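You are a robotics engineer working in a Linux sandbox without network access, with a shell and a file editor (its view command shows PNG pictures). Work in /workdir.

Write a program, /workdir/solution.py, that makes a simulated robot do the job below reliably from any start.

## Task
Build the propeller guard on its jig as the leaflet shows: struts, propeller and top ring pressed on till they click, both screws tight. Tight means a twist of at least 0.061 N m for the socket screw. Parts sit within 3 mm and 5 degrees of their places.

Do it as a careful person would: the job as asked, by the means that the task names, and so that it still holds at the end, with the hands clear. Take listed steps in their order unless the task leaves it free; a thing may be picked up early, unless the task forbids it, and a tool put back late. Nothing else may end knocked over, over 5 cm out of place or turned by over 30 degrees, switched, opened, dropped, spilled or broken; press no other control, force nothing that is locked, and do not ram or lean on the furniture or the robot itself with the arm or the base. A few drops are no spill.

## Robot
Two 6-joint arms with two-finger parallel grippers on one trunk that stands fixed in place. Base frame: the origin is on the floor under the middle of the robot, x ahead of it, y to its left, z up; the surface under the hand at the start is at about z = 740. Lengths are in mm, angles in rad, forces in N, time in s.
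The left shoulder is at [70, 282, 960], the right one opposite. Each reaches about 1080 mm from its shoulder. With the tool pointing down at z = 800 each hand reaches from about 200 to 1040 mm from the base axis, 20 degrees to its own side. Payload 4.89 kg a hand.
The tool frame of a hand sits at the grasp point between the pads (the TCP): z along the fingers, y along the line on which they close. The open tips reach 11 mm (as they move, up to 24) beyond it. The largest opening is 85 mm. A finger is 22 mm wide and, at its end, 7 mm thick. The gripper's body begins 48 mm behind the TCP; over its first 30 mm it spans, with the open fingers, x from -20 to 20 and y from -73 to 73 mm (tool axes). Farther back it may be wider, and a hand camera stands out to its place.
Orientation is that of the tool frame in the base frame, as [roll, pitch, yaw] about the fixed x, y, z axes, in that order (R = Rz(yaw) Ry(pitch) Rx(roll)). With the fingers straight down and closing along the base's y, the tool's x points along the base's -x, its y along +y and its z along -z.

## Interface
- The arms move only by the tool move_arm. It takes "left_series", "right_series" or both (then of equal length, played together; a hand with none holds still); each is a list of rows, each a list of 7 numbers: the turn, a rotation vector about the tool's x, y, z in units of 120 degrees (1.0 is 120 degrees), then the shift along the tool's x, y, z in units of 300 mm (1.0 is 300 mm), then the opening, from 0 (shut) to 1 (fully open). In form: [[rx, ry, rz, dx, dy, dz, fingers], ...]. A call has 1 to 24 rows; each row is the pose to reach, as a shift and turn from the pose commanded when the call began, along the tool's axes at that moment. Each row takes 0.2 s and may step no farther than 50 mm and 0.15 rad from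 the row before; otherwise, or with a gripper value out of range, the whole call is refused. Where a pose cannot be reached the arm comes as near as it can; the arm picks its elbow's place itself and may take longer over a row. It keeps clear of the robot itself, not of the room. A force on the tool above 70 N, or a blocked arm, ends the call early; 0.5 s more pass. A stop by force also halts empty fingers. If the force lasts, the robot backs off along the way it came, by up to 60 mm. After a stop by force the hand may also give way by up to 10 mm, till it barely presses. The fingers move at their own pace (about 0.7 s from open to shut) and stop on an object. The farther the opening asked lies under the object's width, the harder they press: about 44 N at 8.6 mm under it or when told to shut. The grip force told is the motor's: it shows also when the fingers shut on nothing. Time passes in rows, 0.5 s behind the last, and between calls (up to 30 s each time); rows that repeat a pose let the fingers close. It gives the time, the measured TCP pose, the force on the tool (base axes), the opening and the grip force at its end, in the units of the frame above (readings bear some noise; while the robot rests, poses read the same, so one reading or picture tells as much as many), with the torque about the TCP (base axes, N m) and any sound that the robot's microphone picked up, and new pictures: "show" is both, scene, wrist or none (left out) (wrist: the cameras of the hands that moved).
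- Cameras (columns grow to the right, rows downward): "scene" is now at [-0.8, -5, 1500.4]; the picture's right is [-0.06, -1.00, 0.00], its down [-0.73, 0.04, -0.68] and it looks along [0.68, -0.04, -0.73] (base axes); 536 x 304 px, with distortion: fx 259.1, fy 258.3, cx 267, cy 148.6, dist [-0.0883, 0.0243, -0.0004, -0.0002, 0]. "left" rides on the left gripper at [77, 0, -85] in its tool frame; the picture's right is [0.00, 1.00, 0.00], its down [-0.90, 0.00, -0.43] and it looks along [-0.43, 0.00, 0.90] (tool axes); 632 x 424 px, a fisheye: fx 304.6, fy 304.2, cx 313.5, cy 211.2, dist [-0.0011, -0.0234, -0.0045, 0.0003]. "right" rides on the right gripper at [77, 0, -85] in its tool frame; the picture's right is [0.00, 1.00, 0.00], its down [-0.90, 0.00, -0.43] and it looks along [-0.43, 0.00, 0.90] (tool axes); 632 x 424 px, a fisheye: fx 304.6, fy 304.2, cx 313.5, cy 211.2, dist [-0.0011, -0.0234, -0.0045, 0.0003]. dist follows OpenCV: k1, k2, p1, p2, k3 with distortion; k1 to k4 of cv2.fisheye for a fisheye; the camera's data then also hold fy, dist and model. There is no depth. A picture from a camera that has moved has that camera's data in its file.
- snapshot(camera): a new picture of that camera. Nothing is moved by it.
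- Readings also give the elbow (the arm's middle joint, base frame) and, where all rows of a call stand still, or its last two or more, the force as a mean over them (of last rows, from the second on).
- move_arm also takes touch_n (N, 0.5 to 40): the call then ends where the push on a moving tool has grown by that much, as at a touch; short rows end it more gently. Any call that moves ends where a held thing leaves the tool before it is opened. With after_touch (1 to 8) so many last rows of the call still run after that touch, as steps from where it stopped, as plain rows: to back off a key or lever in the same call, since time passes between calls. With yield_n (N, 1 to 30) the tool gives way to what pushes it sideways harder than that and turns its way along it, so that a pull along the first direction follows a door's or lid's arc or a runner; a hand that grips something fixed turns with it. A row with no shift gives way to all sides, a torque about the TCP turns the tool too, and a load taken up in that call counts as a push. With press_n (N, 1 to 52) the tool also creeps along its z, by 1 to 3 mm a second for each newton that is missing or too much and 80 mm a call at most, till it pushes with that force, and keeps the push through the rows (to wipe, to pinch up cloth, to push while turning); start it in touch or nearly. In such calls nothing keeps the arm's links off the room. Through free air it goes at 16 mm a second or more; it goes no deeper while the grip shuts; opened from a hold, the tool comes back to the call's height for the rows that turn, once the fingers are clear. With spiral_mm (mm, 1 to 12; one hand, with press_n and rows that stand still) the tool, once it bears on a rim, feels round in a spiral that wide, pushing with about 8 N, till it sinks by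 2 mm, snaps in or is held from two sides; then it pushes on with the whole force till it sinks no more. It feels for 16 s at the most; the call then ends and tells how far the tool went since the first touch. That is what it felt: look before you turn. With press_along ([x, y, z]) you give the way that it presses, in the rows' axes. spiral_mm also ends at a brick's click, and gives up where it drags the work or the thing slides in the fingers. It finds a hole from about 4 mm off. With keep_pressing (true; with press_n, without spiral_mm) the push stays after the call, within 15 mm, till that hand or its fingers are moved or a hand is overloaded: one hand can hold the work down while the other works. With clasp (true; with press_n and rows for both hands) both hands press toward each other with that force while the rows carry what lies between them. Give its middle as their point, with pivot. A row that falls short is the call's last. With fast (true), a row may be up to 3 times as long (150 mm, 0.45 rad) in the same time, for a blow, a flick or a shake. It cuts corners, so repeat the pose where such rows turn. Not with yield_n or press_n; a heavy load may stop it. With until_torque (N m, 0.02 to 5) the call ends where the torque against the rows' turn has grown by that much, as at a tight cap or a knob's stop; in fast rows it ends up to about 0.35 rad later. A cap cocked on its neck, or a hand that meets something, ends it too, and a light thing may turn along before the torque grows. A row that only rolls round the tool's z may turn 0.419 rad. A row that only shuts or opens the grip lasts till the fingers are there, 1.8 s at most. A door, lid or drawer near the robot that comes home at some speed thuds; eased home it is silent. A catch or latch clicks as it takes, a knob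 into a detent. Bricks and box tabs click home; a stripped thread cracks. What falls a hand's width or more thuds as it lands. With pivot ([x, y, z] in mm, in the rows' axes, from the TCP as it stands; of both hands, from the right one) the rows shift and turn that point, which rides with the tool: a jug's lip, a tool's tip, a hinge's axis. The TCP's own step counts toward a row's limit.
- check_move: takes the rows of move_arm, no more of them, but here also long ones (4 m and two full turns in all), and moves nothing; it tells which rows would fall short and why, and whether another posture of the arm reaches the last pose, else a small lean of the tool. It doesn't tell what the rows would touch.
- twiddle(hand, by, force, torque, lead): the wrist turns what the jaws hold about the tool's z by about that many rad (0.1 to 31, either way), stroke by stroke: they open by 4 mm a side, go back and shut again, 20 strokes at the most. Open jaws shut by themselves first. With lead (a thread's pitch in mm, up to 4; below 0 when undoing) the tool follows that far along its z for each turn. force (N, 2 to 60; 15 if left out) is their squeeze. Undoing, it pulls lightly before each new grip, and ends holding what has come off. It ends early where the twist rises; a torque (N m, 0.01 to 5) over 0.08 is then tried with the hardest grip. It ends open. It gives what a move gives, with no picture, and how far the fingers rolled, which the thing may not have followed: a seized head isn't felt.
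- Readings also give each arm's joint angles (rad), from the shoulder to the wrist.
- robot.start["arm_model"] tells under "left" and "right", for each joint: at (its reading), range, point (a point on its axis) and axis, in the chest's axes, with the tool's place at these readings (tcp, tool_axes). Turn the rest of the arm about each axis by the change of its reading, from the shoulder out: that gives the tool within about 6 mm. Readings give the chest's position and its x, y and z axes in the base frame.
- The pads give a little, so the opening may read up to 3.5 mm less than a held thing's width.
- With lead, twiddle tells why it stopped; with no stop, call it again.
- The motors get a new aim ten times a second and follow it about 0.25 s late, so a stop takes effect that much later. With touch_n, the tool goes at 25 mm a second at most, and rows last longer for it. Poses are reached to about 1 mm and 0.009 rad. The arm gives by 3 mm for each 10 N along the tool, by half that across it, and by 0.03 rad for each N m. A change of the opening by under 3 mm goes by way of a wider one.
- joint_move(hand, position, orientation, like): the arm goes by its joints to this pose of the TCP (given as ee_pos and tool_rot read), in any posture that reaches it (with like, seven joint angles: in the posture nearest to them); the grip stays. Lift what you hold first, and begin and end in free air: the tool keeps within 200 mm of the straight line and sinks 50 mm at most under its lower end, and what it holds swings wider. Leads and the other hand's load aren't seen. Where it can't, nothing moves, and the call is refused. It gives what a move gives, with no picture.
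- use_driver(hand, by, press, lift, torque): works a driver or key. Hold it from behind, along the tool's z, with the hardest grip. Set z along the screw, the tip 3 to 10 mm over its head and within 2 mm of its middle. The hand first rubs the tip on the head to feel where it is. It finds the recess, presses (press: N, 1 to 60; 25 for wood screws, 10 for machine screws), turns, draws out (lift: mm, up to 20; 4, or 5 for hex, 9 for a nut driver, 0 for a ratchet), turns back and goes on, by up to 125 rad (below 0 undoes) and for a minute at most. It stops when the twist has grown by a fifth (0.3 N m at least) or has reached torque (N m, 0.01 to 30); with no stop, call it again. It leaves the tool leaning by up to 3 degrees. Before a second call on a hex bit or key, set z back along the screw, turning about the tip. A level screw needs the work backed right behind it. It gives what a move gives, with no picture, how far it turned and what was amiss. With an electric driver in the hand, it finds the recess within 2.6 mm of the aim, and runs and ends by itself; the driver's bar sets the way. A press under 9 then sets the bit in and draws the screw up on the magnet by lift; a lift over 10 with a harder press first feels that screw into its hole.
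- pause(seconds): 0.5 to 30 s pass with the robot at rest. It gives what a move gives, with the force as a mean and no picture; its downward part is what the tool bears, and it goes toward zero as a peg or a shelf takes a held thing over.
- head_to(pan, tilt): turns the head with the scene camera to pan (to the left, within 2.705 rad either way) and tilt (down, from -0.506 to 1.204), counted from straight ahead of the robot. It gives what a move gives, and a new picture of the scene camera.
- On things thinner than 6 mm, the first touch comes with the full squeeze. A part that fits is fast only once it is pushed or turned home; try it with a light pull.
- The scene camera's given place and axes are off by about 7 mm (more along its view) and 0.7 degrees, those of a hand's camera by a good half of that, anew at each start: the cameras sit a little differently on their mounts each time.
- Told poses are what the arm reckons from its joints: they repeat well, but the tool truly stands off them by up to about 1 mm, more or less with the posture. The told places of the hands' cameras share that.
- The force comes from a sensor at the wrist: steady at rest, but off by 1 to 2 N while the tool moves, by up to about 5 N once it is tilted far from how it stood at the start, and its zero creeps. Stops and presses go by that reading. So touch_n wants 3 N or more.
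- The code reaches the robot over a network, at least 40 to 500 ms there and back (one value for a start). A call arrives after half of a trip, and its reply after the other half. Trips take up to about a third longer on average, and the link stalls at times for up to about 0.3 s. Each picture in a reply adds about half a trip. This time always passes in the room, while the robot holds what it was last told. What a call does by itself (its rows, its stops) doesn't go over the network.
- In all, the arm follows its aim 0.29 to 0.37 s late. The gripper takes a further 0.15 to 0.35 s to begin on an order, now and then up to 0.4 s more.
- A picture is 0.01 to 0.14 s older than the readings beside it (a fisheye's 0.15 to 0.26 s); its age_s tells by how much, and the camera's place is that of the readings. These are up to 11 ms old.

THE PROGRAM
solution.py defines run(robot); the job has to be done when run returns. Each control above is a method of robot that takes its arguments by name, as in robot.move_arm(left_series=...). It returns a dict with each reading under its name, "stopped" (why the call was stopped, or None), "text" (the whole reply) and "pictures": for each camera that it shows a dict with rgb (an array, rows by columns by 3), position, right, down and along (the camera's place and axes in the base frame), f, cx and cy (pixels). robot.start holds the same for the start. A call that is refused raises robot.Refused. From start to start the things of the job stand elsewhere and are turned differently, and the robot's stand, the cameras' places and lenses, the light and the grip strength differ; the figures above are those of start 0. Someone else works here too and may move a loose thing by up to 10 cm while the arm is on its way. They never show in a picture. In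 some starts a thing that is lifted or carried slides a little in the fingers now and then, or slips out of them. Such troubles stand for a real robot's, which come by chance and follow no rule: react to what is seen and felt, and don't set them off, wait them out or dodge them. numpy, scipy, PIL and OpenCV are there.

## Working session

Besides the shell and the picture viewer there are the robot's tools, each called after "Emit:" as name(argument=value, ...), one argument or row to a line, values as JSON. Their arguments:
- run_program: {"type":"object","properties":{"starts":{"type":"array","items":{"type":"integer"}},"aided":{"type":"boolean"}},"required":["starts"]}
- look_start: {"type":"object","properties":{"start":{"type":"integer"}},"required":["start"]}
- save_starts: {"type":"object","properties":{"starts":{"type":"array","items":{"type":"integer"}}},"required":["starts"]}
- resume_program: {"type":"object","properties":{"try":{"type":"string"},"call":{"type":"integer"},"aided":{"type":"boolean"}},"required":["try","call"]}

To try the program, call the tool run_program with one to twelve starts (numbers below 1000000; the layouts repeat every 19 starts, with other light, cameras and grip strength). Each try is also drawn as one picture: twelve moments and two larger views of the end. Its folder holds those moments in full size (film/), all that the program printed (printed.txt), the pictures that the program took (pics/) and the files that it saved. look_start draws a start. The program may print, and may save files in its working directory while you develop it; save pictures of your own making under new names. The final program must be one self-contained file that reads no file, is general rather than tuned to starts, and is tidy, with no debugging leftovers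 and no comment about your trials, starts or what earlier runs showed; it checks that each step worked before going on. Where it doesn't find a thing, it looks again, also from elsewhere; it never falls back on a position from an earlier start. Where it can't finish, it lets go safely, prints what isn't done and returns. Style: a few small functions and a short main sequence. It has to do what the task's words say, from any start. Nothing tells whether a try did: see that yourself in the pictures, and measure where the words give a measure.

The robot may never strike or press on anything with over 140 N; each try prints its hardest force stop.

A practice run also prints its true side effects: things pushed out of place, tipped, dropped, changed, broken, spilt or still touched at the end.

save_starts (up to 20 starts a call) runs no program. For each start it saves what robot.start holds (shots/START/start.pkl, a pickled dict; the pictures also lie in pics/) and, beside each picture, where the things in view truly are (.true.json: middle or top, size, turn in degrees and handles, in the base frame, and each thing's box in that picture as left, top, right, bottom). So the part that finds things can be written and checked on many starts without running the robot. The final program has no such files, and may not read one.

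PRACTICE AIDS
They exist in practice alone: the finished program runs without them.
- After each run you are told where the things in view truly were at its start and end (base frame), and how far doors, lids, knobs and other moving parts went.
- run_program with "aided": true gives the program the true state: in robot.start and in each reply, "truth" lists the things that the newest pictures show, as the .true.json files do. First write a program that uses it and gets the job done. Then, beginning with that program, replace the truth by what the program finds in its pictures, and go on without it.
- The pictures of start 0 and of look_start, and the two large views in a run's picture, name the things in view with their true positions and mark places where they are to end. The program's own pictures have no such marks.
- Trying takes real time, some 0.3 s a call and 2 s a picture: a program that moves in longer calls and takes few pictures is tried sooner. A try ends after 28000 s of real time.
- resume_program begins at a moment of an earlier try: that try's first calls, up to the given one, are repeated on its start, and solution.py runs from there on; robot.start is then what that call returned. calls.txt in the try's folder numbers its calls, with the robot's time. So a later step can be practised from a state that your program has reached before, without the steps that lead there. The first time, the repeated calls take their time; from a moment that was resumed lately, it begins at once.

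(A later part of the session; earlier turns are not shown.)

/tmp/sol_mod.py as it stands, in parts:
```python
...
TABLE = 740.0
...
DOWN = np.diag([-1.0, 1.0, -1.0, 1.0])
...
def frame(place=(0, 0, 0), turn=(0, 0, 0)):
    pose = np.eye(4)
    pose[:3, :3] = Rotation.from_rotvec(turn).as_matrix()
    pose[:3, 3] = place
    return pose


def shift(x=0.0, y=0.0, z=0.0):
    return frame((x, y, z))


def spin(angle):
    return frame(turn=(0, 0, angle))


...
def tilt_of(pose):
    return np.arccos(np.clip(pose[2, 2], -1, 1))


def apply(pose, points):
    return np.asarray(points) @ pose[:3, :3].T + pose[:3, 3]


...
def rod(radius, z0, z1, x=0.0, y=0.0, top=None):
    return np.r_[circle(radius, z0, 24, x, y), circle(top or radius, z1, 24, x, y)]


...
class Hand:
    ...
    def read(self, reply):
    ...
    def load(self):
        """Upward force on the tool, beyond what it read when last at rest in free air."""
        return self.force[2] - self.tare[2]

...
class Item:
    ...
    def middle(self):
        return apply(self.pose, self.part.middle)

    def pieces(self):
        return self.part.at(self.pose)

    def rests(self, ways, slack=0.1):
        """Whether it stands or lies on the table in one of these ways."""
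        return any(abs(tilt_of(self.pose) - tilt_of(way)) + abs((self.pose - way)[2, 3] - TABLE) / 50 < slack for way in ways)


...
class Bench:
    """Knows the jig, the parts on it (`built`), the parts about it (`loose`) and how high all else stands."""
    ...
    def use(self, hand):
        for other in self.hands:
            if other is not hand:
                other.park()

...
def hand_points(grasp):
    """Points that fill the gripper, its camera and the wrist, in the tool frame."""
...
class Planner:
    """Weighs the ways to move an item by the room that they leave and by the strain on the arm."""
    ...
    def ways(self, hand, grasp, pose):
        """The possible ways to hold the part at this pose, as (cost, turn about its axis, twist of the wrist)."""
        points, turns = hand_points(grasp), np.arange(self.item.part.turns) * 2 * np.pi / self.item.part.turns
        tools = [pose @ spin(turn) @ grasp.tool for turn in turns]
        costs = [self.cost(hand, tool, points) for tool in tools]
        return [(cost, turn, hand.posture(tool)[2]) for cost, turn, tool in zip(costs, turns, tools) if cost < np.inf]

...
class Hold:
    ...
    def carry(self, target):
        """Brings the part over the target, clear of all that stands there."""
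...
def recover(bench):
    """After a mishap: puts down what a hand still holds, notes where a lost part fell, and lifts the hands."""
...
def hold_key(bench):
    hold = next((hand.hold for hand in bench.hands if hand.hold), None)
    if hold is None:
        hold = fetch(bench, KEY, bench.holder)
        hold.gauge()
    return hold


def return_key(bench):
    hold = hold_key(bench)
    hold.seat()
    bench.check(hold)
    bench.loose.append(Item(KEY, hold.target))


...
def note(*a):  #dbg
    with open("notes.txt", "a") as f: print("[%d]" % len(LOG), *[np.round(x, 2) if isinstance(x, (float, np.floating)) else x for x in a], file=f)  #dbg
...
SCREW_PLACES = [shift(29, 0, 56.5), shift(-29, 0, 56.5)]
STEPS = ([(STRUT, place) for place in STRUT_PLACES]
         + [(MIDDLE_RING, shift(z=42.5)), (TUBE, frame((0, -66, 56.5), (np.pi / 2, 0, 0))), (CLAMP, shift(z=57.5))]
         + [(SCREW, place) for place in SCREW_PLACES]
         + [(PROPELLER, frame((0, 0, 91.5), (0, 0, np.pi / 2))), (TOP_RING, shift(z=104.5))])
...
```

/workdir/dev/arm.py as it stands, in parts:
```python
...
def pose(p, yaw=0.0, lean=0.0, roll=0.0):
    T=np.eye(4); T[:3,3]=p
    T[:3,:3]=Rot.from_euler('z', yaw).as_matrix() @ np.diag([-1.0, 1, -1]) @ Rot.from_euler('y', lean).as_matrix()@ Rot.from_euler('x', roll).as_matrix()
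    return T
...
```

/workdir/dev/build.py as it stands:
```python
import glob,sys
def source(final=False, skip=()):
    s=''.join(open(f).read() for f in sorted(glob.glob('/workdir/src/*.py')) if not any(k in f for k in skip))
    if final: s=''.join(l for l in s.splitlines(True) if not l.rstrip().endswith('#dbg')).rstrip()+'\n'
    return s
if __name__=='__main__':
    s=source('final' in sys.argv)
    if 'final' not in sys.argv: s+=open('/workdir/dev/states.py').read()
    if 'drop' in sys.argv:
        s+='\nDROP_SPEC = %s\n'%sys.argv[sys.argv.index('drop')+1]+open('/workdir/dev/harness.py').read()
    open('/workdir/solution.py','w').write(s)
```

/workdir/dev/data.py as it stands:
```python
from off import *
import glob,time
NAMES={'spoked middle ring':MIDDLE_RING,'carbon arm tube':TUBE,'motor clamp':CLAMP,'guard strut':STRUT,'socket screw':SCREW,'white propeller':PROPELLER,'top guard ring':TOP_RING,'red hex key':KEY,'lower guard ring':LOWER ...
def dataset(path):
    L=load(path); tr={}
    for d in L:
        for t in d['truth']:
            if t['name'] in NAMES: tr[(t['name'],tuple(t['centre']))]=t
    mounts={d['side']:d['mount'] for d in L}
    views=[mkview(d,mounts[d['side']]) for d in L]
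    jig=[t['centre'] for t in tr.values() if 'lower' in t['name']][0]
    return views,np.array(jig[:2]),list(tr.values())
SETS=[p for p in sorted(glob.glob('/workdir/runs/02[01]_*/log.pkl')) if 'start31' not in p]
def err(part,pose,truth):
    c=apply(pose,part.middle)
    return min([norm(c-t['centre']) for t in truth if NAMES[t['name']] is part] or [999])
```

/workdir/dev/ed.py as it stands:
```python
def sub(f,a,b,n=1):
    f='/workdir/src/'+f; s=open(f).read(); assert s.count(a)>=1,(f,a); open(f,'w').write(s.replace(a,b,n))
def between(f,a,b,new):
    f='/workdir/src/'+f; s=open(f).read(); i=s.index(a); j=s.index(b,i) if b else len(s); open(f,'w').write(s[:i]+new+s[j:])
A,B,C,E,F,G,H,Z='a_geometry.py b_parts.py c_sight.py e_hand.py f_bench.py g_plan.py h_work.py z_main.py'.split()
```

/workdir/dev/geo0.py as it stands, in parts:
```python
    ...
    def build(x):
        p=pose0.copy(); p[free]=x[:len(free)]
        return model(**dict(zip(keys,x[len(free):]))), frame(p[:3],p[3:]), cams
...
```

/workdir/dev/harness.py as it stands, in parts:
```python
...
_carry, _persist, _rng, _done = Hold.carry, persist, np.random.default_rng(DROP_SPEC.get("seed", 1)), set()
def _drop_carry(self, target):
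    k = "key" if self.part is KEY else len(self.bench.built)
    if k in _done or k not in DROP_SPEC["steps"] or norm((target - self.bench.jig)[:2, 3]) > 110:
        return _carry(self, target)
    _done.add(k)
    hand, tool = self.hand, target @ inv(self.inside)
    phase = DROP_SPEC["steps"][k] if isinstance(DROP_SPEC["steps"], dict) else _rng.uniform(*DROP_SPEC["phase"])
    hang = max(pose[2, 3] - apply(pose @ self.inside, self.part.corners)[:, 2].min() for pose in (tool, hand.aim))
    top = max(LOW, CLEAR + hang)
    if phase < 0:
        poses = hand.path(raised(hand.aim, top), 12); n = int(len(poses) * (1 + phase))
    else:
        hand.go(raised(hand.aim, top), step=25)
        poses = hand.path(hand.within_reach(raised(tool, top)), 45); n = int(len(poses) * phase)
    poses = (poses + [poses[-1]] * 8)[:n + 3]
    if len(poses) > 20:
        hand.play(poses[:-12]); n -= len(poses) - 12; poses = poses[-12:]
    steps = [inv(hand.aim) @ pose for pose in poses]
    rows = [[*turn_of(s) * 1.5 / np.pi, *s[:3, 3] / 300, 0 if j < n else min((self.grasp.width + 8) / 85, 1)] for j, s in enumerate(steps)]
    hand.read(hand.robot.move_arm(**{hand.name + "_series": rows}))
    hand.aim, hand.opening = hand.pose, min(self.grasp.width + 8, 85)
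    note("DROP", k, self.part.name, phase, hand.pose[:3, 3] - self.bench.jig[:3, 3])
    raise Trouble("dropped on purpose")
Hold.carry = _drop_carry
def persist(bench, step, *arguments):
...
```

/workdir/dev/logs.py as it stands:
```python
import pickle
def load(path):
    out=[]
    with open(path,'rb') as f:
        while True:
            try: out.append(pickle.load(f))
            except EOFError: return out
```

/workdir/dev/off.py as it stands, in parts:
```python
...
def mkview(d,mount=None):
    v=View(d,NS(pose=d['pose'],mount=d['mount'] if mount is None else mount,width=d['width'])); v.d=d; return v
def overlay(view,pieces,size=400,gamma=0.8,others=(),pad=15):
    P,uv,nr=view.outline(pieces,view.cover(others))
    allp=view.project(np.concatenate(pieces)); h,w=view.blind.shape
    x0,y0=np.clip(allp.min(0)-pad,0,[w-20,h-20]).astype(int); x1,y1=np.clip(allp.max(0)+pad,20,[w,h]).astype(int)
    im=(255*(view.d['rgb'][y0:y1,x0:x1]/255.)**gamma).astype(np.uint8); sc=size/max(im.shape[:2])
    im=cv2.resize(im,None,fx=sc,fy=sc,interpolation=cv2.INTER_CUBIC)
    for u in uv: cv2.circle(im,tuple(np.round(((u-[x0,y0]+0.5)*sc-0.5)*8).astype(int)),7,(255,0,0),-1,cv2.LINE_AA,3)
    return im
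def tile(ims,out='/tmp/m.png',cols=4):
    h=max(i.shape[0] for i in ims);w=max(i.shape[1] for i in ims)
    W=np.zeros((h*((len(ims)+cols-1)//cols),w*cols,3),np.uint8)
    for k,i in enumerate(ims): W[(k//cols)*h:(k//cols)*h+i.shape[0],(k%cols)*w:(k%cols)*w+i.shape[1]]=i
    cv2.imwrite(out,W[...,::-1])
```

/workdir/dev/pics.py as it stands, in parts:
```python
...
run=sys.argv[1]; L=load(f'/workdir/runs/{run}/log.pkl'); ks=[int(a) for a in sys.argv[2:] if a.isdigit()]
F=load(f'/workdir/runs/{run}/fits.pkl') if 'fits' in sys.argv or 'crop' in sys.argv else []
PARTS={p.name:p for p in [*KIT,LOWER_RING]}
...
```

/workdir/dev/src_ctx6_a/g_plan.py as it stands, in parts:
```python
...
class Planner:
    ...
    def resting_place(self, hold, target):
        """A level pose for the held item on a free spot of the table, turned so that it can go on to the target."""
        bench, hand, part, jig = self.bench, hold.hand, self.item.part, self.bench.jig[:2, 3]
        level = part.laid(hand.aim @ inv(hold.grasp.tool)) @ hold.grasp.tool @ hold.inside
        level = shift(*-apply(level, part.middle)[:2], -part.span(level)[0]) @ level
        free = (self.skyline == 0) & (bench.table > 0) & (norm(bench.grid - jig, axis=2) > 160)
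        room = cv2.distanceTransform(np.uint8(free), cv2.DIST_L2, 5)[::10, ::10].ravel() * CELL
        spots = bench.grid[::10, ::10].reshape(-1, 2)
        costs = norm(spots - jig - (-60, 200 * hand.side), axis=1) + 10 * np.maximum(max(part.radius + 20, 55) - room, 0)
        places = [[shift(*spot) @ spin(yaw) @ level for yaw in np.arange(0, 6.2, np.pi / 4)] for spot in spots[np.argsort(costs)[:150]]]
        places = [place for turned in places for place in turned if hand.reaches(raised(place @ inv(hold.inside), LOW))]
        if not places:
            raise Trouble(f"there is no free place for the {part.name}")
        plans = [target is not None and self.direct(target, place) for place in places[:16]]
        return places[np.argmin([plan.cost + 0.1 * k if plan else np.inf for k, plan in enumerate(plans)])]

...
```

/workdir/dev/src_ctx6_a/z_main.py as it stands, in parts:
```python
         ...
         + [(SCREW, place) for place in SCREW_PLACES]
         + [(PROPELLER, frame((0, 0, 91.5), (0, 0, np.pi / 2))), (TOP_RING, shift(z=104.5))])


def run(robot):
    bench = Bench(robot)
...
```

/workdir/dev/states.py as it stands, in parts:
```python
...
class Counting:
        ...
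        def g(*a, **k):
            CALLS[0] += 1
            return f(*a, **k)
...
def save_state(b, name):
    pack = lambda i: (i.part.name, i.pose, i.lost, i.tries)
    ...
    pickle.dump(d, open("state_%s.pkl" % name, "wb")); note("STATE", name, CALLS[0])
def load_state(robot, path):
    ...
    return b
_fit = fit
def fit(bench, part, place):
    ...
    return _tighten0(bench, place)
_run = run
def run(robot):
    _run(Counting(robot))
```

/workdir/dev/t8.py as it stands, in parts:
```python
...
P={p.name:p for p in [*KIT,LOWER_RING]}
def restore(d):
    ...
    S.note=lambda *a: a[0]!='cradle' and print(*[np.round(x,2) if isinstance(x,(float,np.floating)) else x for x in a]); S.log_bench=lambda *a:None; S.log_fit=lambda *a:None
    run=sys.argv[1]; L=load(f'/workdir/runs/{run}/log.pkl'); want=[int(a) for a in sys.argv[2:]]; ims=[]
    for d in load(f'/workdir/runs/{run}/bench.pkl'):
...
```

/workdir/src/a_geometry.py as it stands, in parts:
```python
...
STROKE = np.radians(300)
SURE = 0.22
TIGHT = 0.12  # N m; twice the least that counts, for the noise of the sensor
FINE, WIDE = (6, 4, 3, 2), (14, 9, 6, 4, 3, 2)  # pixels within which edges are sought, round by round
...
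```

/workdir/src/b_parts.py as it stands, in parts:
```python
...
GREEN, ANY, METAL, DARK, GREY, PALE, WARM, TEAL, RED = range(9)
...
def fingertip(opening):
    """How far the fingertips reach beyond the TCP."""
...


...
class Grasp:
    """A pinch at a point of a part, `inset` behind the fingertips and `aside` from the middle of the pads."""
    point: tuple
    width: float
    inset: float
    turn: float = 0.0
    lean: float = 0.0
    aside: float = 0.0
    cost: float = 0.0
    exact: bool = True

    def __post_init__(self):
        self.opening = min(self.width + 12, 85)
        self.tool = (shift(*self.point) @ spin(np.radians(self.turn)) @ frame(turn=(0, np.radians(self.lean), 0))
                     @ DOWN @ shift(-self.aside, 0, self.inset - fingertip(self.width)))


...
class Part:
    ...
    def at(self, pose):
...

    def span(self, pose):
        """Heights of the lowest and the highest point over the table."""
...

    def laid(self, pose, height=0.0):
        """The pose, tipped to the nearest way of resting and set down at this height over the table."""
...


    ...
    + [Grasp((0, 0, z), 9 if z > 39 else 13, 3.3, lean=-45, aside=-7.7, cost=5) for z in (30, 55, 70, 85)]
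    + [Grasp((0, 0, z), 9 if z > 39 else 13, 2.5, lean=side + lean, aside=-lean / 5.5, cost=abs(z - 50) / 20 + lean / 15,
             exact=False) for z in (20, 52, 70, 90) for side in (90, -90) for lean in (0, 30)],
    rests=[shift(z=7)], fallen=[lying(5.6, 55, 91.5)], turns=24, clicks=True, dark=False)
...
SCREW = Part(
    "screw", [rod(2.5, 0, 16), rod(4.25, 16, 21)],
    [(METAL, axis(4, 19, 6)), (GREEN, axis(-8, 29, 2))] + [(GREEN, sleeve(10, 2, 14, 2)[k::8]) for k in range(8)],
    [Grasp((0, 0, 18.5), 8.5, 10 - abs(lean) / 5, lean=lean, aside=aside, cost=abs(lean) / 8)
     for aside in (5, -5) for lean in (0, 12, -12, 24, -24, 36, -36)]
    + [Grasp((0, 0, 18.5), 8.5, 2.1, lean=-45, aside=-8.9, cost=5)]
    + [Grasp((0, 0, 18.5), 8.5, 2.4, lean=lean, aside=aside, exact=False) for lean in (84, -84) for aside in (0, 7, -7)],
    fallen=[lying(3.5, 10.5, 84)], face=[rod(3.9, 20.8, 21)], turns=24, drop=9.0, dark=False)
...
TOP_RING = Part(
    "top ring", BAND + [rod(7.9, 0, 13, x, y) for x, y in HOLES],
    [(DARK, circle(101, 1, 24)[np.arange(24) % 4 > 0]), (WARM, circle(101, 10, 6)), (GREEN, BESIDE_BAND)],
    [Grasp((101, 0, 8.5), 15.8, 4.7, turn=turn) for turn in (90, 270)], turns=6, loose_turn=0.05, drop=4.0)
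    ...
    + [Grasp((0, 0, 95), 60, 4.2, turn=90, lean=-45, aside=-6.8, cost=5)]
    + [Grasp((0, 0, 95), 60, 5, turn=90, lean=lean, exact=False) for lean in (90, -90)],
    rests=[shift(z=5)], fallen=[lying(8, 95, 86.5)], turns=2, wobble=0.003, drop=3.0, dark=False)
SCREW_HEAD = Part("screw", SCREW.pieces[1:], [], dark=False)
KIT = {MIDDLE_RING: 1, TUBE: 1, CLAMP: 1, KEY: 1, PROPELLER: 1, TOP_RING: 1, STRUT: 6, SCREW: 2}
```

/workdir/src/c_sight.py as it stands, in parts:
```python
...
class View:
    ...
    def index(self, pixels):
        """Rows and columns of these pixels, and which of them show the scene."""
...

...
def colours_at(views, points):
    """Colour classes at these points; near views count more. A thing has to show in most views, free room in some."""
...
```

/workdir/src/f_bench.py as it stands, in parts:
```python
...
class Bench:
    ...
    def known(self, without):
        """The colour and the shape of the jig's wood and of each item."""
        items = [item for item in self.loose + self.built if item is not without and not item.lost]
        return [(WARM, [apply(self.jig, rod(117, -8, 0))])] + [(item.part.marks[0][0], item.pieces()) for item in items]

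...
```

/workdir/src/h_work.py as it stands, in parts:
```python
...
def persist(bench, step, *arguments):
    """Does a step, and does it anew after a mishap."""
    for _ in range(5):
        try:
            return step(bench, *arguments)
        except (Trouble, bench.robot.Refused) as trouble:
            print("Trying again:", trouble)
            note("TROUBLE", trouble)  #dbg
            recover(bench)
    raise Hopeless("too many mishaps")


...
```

View /tmp/m.png

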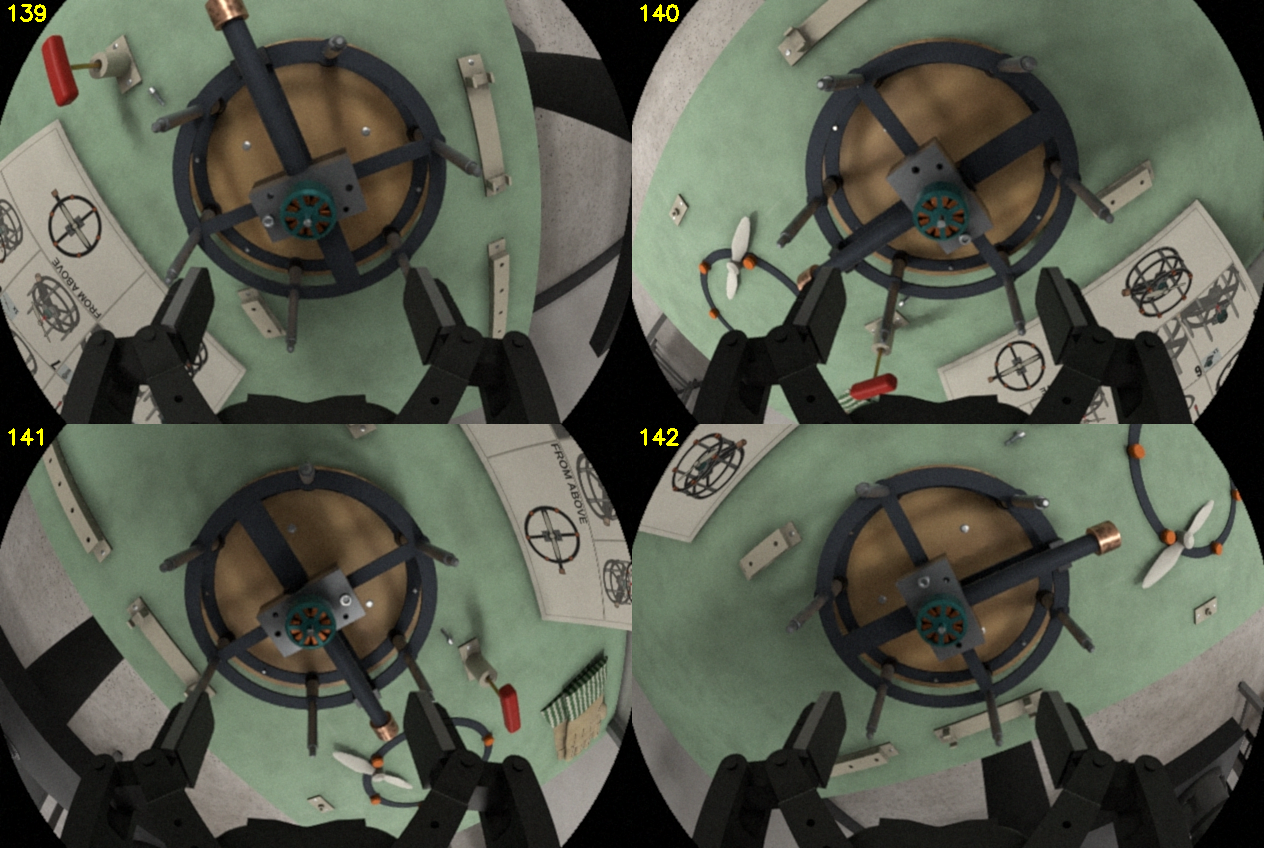

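```bash
cd /workdir/dev; cat > /tmp/x.py <<'E'
from ed import *
sub(B,'''    """A pinch at a point of a part, `inset` behind the fingertips and `aside` from the middle of the pads."""''',
'''    """A pinch at a point of a part, `inset` behind the fingertips and `aside` from the middle of the pads.
    One that is not `exact` serves only to move the part; a `skew` one turns the part as the fingers shut."""''')
sub(B,'''    aside: float = 0.0
''','''    aside: float = 0.0
    skew: float = 0.0
''')
sub(B,'''        self.opening = min(self.width + 12, 85)
        self.tool = (shift(*self.point) @ spin(np.radians(self.turn)) @ frame(turn=(0, np.radians(self.lean), 0))
                     @ DOWN @ shift(-self.aside, 0, self.inset - fingertip(self.width)))''',
'''        turn, lean, skew = np.radians((self.turn, self.lean, self.skew))
        self.opening = min(self.width + 12 + 20 * abs(skew), 85)
        self.tool = (shift(*self.point) @ spin(turn) @ frame(turn=(0, lean, 0)) @ spin(skew) @ DOWN
                     @ shift(-self.aside, 0, self.inset - fingertip(self.width)))''')
sub(B,'''    + [Grasp((0, 0, z), 9 if z > 39 else 13, 2.5, lean=side + lean, aside=-lean / 5.5, cost=abs(z - 50) / 20 + lean / 15,
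             exact=False) for z in (20, 52, 70, 90) for side in (90, -90) for lean in (0, 30)],''',
'''    + [Grasp((0, 0, z), 9 if z > 39 else 13, 2.5, lean=side + lean, aside=-lean / 5.5, exact=False,
             cost=abs(z - 50) / 20 + lean / 15) for z in (20, 52, 70, 90) for side in (90, -90) for lean in (0, 30)],''')
sub(B,'''    + [Grasp((0, 0, 18.5), 8.5, 2.4, lean=lean, aside=aside, exact=False) for lean in (84, -84) for aside in (0, 7, -7)],''',
'''    + [Grasp((0, 0, 18.5), 8.5, 2.4, lean=lean, aside=aside, skew=skew, exact=False, cost=abs(skew) / 15)
       for lean in (84, -84) for aside in (0, 7, -7) for skew in (0, 15, -15, 30, -30)]
    + [Grasp((0, 0, 10.5), 21, 1.8, lean=84, skew=skew, exact=False, cost=3) for skew in (90, -90)],''')
sub(B,'''self.opening = min(self.width + 12 + 20 * abs(skew), 85)''','''self.opening = min(self.width + 12 + 12 * abs(np.sin(2 * skew)), 85)''')
sub(B,'''    + [Grasp((0, 0, 95), 60, 5, turn=90, lean=lean, exact=False) for lean in (90, -90)],''',
'''    + [Grasp((0, 0, 95), 60, 5, turn=90, lean=lean, exact=False) for lean in (90, -90)]
    + [Grasp((0, 0, z), 4.3, 3, turn=90, lean=lean, aside=aside, exact=False, cost=2)
       for z, lean, aside in ((65, 135, 8), (65, -135, -8), (65, 90, 0), (65, -90, 0), (35, 90, 0), (35, -90, 0))],''')
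sub(F,'''        return [(WARM, [apply(self.jig, rod(117, -8, 0))])] + [(item.part.marks[0][0], item.pieces()) for item in items]''',
'''        wood_screws = [apply(self.jig, rod(3, -1, 1, x, y)) for x, y in product((-42, 42), repeat=2)]
        return [(WARM, [apply(self.jig, rod(117, -8, 0))]), (METAL, wood_screws),
                *((item.part.marks[0][0], item.pieces()) for item in items)]''')
sub(G,'''        level = part.laid(hand.aim @ inv(hold.grasp.tool)) @ hold.grasp.tool @ hold.inside
''','''        rests = [rest @ spin(2 * np.pi * k / part.turns) for rest in part.rests[:1] + part.fallen for k in range(part.turns)
                 if part.span(shift(z=TABLE) @ rest)[0] < 2]
        level = min(rests, key=lambda rest: tilt_of(rest @ hold.grasp.tool @ DOWN) + 0.2 * tilt_of(rest))
        level = level @ hold.grasp.tool @ hold.inside
''')
sub(A,'SURE = 0.22\n','SURE, TRIES = 0.22, 5\n')
sub(H,'''    for _ in range(5):
        try:
            return step''','''    for _ in range(TRIES):
        try:
            return step''')
between(Z,'def run(robot):',None,'''FITTINGS = [(f"fit the {part.name}", fit, part, place) for part, place in STEPS]
TASKS = [("find the parts", Bench.get_bearings), ("make room", make_room), *FITTINGS[:-2],
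         *[("tighten the screw", tighten, place) for place in SCREW_PLACES], ("put the key back", return_key),
         *FITTINGS[-2:], ("press the top ring on", press_top_ring)]


def run(robot):
    bench, tasks = Bench(robot), list(TASKS)
    try:
        while tasks:
            persist(bench, *tasks[0][1:])
            tasks.pop(0)
    except Hopeless as reason:
        print(f"Giving up, as {reason}. Not done:", ", ".join(task[0] for task in tasks))
        recover(bench)
    bench.use(None)
''')
sub(Z,'''(TOP_RING, shift(z=104.5))])


FITTINGS''','''(TOP_RING, shift(z=104.5))])
FITTINGS''')
s=open('states.py').read()
i=s.index('_fit = fit'); j=s.index('_run = run')
s=s[:i]+'''_persist0 = persist
def persist(bench, step, *arguments):
    if step in (fit, tighten) and not any(h.hold for h in bench.hands): save_state(bench, len(bench.built) if step is fit else "key")
    return _persist0(bench, step, *arguments)
'''+s[j:]
open('states.py','w').write(s)
s=open('harness.py').read()
s=s[:s.index('Hold.carry = _drop_carry')]
s=s.replace('''    if k in _done or k not in DROP_SPEC["steps"] or norm''','''    if not DROP_SPEC["steps"].get(k) or norm''').replace('    _done.add(k)\n','')
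s=s.replace('''DROP_SPEC["steps"][k] if isinstance(DROP_SPEC["steps"], dict) else _rng.uniform(*DROP_SPEC["phase"])''','''DROP_SPEC["steps"][k].pop(0)''')
s+='''Hold.carry, TRIES = _drop_carry, 12
def run(robot):
    robot = Counting(robot)
    bench = load_state(robot, "/workdir/runs/" + DROP_SPEC["state"]) if "state" in DROP_SPEC else Bench(robot)
    for n in DROP_SPEC["tasks"]:  # 0 bearings, 1 room, built+1 fit (2..12), 13/14 tighten, 15 key back, 16 prop, 17 top, 18 press, "k" = key carried only
        try:
            if n == "k":
                def key_out(bench):
                    while True:
                        hold = hold_key(bench)
                        if not hold.grasp.lean: break
                        return_key(bench)
                    hold.carry(bench.jig @ SCREW_PLACES[0] @ shift(z=21))
                persist(bench, key_out)
            else:
                persist(bench, *TASKS[n][1:])
        except Exception as e:
            print("FAILED", n, repr(e), flush=True); note("FAILED", n, traceback.format_exc()[-600:] if not isinstance(e, Hopeless) else e)
            recover(bench)
            if isinstance(e, Hopeless) and n in (11,) :
                bench.built.append(Item(SCREW, bench.jig @ SCREW_PLACES[0])); continue
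            break
'''
open('harness.py','w').write(s)
E
python - < /tmp/x.py; python t8.py 031_start26 113 143; python build.py drop '{"state":"033_start46/state_10.pkl","tasks":[11,12],"steps":{10:[-0.3,0.2],11:[-0.1]}}'
```

```text
== 113 screw [ 730. -277.  896.] 130
   spot screw [ 764.49 -221.88  743.61] 84.02 0.52 4
   true ([765.0, -222.0, 743.0], 83) t 6.5
   aside None
== 143 screw [ 663. -100.  759.] 130
   spot screw [ 758.53 -233.94  801.68] 60.34 0.26 4
   spot screw [678.7  -41.88 750.43] 0.01 0.17 4
   spot screw [702.89  -5.18 857.22] 168.31 0.14 4
```

Emit:
resume_program(
  try="033_start46",
  call=290,
  aided=true,
)

```text
start 46: the program ran to its end; ended at 3273 s after 1000 calls; force stops 0; side effects: none; picture: runs/034_start46/film.png
truly, at the start (base frame, mm): spoked middle ring middle [784.0, 368.0, 751.0], turned 104.0 degrees; carbon arm tube middle [662.0, -170.0, 750.0], turned -176.0 degrees; motor clamp middle [549.0, -265.0, 761.0], turned -8.0 degrees; guard strut middle [593.0, 408.0, 802.0], turned -90.0 degrees; guard strut middle [593.0, 363.0, 802.0], turned -90.0 degrees; guard strut middle [593.0, 318.0, 802.0], turned -90.0 degrees; guard strut middle [593.0, 273.0, 802.0], turned -90.0 degrees; guard strut middle [593.0, 228.0, 802.0], turned -90.0 degrees; guard strut middle [593.0, 183.0, 802.0], turned -90.0 degrees; socket screw middle [770.0, 209.0, 750.0], turned 164.0 degrees; socket screw middle [771.0, -157.0, 750.0], turned -108.0 degrees; white propeller middle [804.0, -334.0, 749.0], turned -41.0 degrees; top guard ring middle [723.0, -313.0, 747.0], turned -90.0 degrees; red hex key middle [885.0, -172.0, 797.0], turned -90.0 degrees; lower guard ring middle [763.0, 0.0, 754.0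], turned -90.0 degrees
truly, at the end (base frame, mm): spoked middle ring middle [763.0, 1.0, 802.0], turned -90.0 degrees; carbon arm tube middle [764.0, -65.0, 805.0], turned -90.0 degrees; motor clamp middle [763.0, 1.0, 827.0], turned 90.0 degrees; guard strut middle [713.0, 88.0, 807.0], turned -115.0 degrees; guard strut middle [814.0, 88.0, 807.0], turned -118.0 degrees; guard strut middle [662.0, 0.0, 807.0], turned -128.0 degrees; guard strut middle [864.0, 1.0, 807.0], turned -113.0 degrees; guard strut middle [713.0, -87.0, 807.0], turned -109.0 degrees; guard strut middle [814.0, -87.0, 807.0], turned -117.0 degrees; socket screw middle [693.0, 220.0, 743.0], turned -11.0 degrees; socket screw middle [753.0, 218.0, 743.0], turned -24.0 degrees; white propeller middle [804.0, -334.0, 749.0], turned -41.0 degrees; top guard ring middle [723.0, -313.0, 747.0], turned -90.0 degrees; lower guard ring middle [763.0, 1.0, 754.0], turned -90.0 degrees; leaflet middle [1073.0, 22.0, 873.0], turned -85.0 degrees; red hex key middle [885.0, -172.0, 797.0], turned -90.0 degrees
Trying again: dropped on purpose
Trying again: dropped on purpose
Trying again: the screw is not where it was
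Trying again: the screw is not where it was
Trying again: the screw is not where it was
Trying again: the screw is not where it was
Trying again: the screw is not where it was
Trying again: the screw is not where it was
Trying again: the screw is not where it was
Trying again: the screw is not where it was
Trying again: the screw is not where it was
Trying again: the screw is not where it was
FAILED 11 Hopeless('too many mishaps')
Trying again: the screw is not where it was
Trying again: the screw is not where it was
Trying again: the screw is not where it was
Trying again: the screw is not where it was
Trying again: the screw is not where it was
Trying again: the screw is not where it was
Trying again: the screw is not where it was
Trying again: the screw is not where it was
Trying again: the screw is not where it was
Trying again: the screw is not where it was
Trying again: the fingers missed the screw
Trying again: the screw is not where it was
FAILED 12 Hopeless('too many mishaps')
```

```bash
cd /workdir; cut -c1-150 runs/034_start46/notes.txt | head -70
```

```text
[0] STATE 10 290
[2]    spot screw [ 694.05 -319.33  750.43] 0.03 0.79 2
[2] plan screw right 2.53 (0, 0, 18.5) 0 0.03 0.0
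[3] take screw [ 693.6 -319.2  750.4] 0.92 [-0.45  0.16 -0.02]
[3] grip screw 8.2 [-0.2  0.7 -0.4] [-0.22  0.24 -0.2 ]
[3] DROP 10 screw -0.3 [ -64.34 -320.29  157.3 ]
[3] TROUBLE dropped on purpose
[7]    spot screw [ 661.01 -355.07  743.62] 84.01 0.54 4
[7] no room screw
[9]    spot screw [769.92 209.2  750.5 ] 0.03 0.85 2
[9] plan screw left 2.52 (0, 0, 18.5) 0 0.03 0.0
[10] take screw [769.7 209.8 750.5] 0.96 [-0.22  0.63  0.  ]
[10] grip screw 8.2 [0.3 0.1 0.2] [ 0.34  0.14 -0.21]
[10] DROP 10 screw 0.2 [ 29.86  42.31 169.2 ]
[10] TROUBLE dropped on purpose
[14]    spot screw [755.58 142.9  743.63] 84.01 0.41 4
[14] no room screw
[16]    spot screw [ 660.69 -354.97  743.66] 84.01 0.36 2
[16] plan screw right 0.02 (0, 0, 18.5) -84 0.01 aside
[17] take screw [ 660.6 -355.1  743.6] 0.45 [-0.05 -0.12 -0.03]
[17] grip screw 8.2 [0.3 0.1 0.2] [ 0.21 -0.01 -0.06]
[19]    spot screw [ 613.11 -179.77  743.65] 83.99 0.2 2
[21]    spot screw [ 612.7  -179.81  743.64] 83.97 0.63 4
[21] no room screw
[41]    spot screw [779.83  59.13 758.45] 0.01 0.22 4
[41] no room screw
[43]    spot screw [ 612.78 -179.52  743.63] 83.97 0.25 2
[43] plan screw right 0.07 (0, 0, 18.5) 84 0.03 aside
[44] take screw [ 613.6 -179.5  743.6] 0.26 [0.8  0.01 0.02]
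[44] TROUBLE the screw is not where it was
[48]    spot screw [703.38 -17.12 751.79] 163.13 0.4 4
[48] no room screw
[50]    spot screw [756.29 141.97 743.66] 83.99 0.44 2
[50] plan screw left 5.55 (0, 0, 10.5) 84 0.01 aside
[51] take screw [756.6 142.1 743.7] 0.46 [0.35 0.07 0.  ]
[51] grip screw 21.1 [0.5 0.7 0.4] [-0.23 -0.3   0.4 ]
[53]    spot screw [689.21 220.33 743.66] 84.02 0.23 2
[53] plan screw left 0.07 (0, 0, 18.5) -84 0.02 aside
[54] take screw [689.1 220.4 743.7] 0.15 [-0.14  0.09  0.01]
[54] TROUBLE the screw is not where it was
[56]    spot screw [ 614.03 -179.17  743.65] 84.01 0.41 2
[56] plan screw left 0.03 (0, 0, 18.5) -84 0.01 aside
[57] take screw [ 614.1 -178.8  743.6] 0.52 [ 0.01  0.35 -0.03]
[57] grip screw 8.2 [0.3 0.3 0.6] [-0.27 -0.06 -0.14]
[59]    spot screw [753.14 221.37 743.66] 83.99 0.25 2
[59] plan screw left 0.1 (0, 0, 18.5) 84 0.02 aside
[60] take screw [753.8 221.1 743.7] 0.32 [ 0.53 -0.21  0.01]
[60] grip screw 8.5 [0.5 0.  0.3] [-0.26  0.09 -0.11]
[62]    spot screw [753.51 219.88 743.65] 84.0 0.29 2
[62] plan screw left 0.1 (0, 0, 18.5) 84 0.0 aside
[63] take screw [754.1 218.5 743.7] 0.47 [ 0.55 -1.36  0.08]
[63] grip screw 8.2 [-0.5 -0.1  0.4] [0.14 0.24 0.05]
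[65]    spot screw [751.88 220.03 743.53] 79.41 0.37 2
[69]    spot screw [701.64 -17.38 750.53] 0.01 0.33 4
[69] no room screw
[73]    spot screw [660.15 -48.02 745.52] 66.38 0.4 4
[73]    spot screw [673.79 -20.66 784.72] 19.67 0.31 4
[73] no room screw
[77]    spot screw [729.43 298.51 743.65] 84.02 0.53 4
[77] plan screw left 0.09 (0, 0, 18.5) -84 0.4 aside
[78] take screw [729.4 298.6 743.6] 0.29 [-0.04  0.1  -0.03]
[78] TROUBLE the screw is not where it was
[82]    spot screw [654.53 -32.5  743.64] 84.03 0.21 4
[82]    spot screw [655.77  53.21 758.5 ] 0.02 0.2 4
[82]    spot screw [709.3  -98.31 758.5 ] 0.04 0.19 4
[82] inspect failed screw [673.79 -20.66 784.72]
[84]    spot screw [752.75 226.65 743.64] 84.0 0.2 2
[84]    spot screw [750.53 201.09 743.67] 84.0 0.03 2
[86]    spot screw [752.32 219.58 743.58] 83.95 0.52 4
[86] no room screw
```

```bash
cd /workdir/dev; cat > /tmp/x.py <<'E'
from off import *
ims=[]; run='034_start46'
L=load(f'/workdir/runs/{run}/log.pkl'); F=load(f'/workdir/runs/{run}/fits.pkl'); print(len(L))
for f in F:
    if f[0]=='take' and f[1]=='screw' and tilt_of(f[2])>1 and len(ims)<24:
        for k in (f[3][0]-1,f[3][0]):
            v=mkview(L[k]); im=overlay(v,SCREW.at(f[2]),215,pad=8); cv2.putText(im,'%d %.2f'%(k,f[4][0]),(3,14),0,0.5,(255,255,0),1); ims.append(im)
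tile(ims,cols=6)
E
python - < /tmp/x.py
cat > /tmp/x.py <<'E'
from t8 import *
S.note=lambda *a:None; S.log_bench=lambda *a:None; S.log_fit=lambda *a:None
run='034_start46'
for d in load(f'/workdir/runs/{run}/bench.pkl'):
    k=d['views'][-1]+1
    if k not in (16,59): continue
    b,item=restore(d); item.pose=item.pose@spin(np.arctan2(item.pose[2,1],item.pose[2,0])); P=Planner(b,item); g=[g for g in SCREW.grasps if g.lean==-45][0]
    print(item.middle(), np.degrees(tilt_of(item.pose)))
    for h in b.hands: print(h.name,np.array(P.ways(h,g,item.pose)),np.array(P.ways(h,g,shift(z=8)@b.jig@SCREW_PLACES[0])).T)
    tool=item.pose@g.tool; print(np.degrees(tilt_of(tool@DOWN)), apply(tool,hand_points(g))[:,2].min())
    tool=item.pose@spin(np.pi)@g.tool; print(np.degrees(tilt_of(tool@DOWN)), apply(tool,hand_points(g))[:,2].min())
E
python - < /tmp/x.py
```

```text
241
[ 661.01 -355.07  743.62] 84.00912797022285
left [] []
right [[ 2.06  3.14 -0.55]] []
129.00912797022286 570.8167417019127
39.00912797022281 741.5063167992658
[753.67 220.27 743.8 ] 83.77081793997603
left [[7.1  3.14 1.17]] []
right [[7.25 3.14 2.11]] []
128.770817939976 571.2156847082827
38.77081793997602 741.7198626816477
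```

View /tmp/m.png

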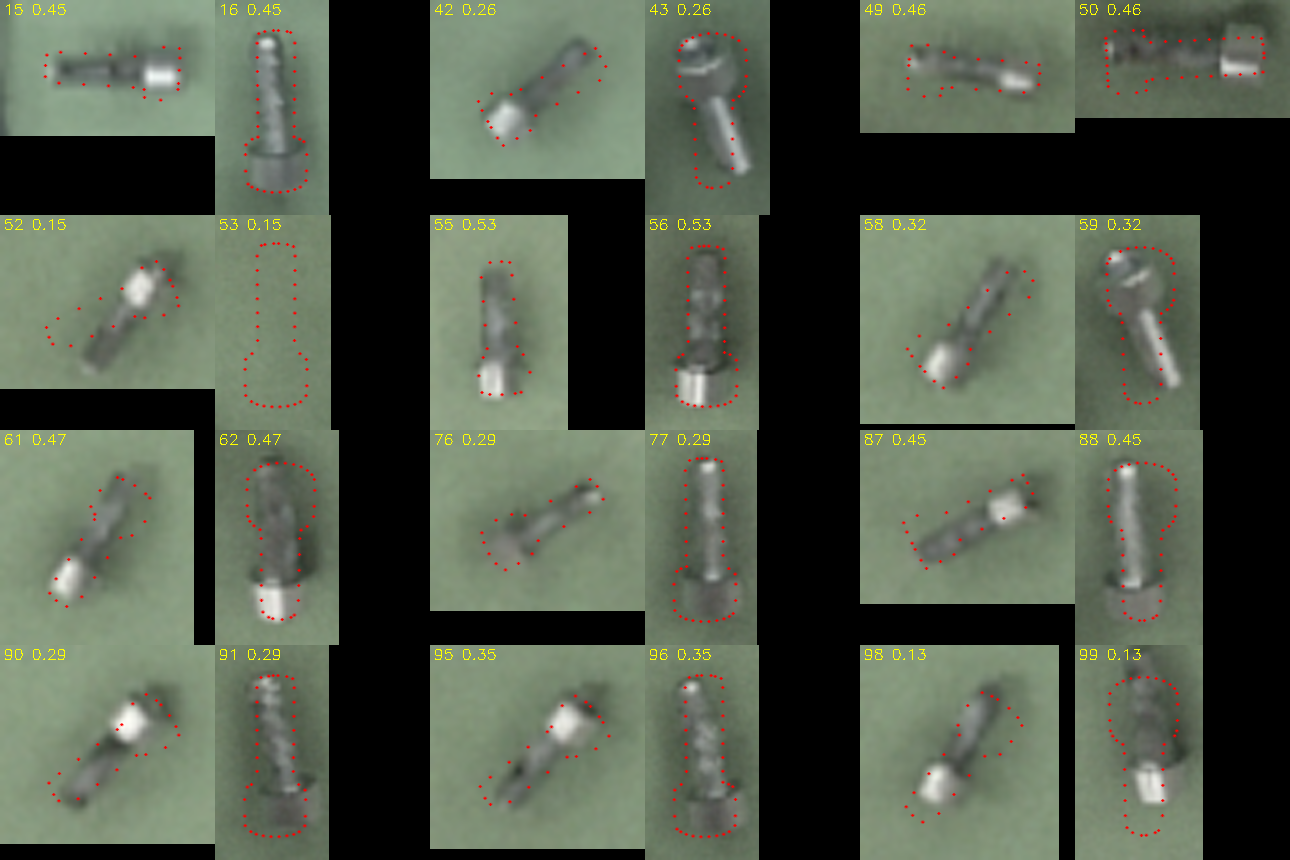

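```bash
cd /workdir/dev; cat > t20.py <<'E'
from off import *
import time
def pts(xs,zs,y=0): return np.array([(x,y,z) for x in xs for z in zs],float)
MARKS=[(METAL,pts((-0.7,0.7),(1.5,4,7,10,13),1)),(METAL,pts((-2.3,0,2.3),(17,18.5,20),2)),(GREEN,pts((-3.7,3.7),(1,4,7,10,13))),(GREEN,np.r_[pts((-1,1),(-2,)),pts((-3,0,3),(23,)),pts((-6,6),(18.5,))])]
def match(part,pose,views):
    for step,yaws in ((1.0,np.arange(24)*np.pi/12),(0.25,np.linspace(-0.2,0.2,7))):
        middle=apply(pose,part.middle)
        poses=np.array([frame(middle,(0,0,yaw))@shift(*-middle)@pose for yaw in yaws])
        moves=np.array(list(product(np.arange(-4,5)*step,np.arange(-4,5)*step,(0,))))
        score=1
        for colour,points in MARKS:
            spots=np.array([apply(p,points) for p in poses])[:,None]+moves[:,None]
            score=score*colours_at(views,spots.reshape(-1,3))[:,colour].reshape(spots.shape[:3]).mean(2)
        i,j=np.unravel_index(score.argmax(),score.shape); pose=shift(*moves[j])@poses[i]
    flip=score.max()
    return pose,score.max()
if __name__=='__main__':
  ims=[]; run='034_start46'
  L=load(f'/workdir/runs/{run}/log.pkl'); F=load(f'/workdir/runs/{run}/fits.pkl')
  for f in F:
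    if f[0]=='take' and f[1]=='screw' and tilt_of(f[2])>1 and len(ims)<48:
        k=f[3][0]; vs=[mkview(L[j]) for j in (k-2,k-1,k)]; p0=f[2]@spin(np.arctan2(-f[2][2,0],f[2][2,1]))
        for use in (vs[:2],vs[2:]):
            p,s=match(SCREW,p0,use); v=use[-1]
            im=overlay(v,SCREW.at(p),150,pad=6); cv2.putText(im,'%d %.2f'%(k,s),(3,14),0,0.5,(255,255,0),1); ims.append(im)
  tile(ims,cols=8)
E
python t20.py
```

```text
(no output)
```

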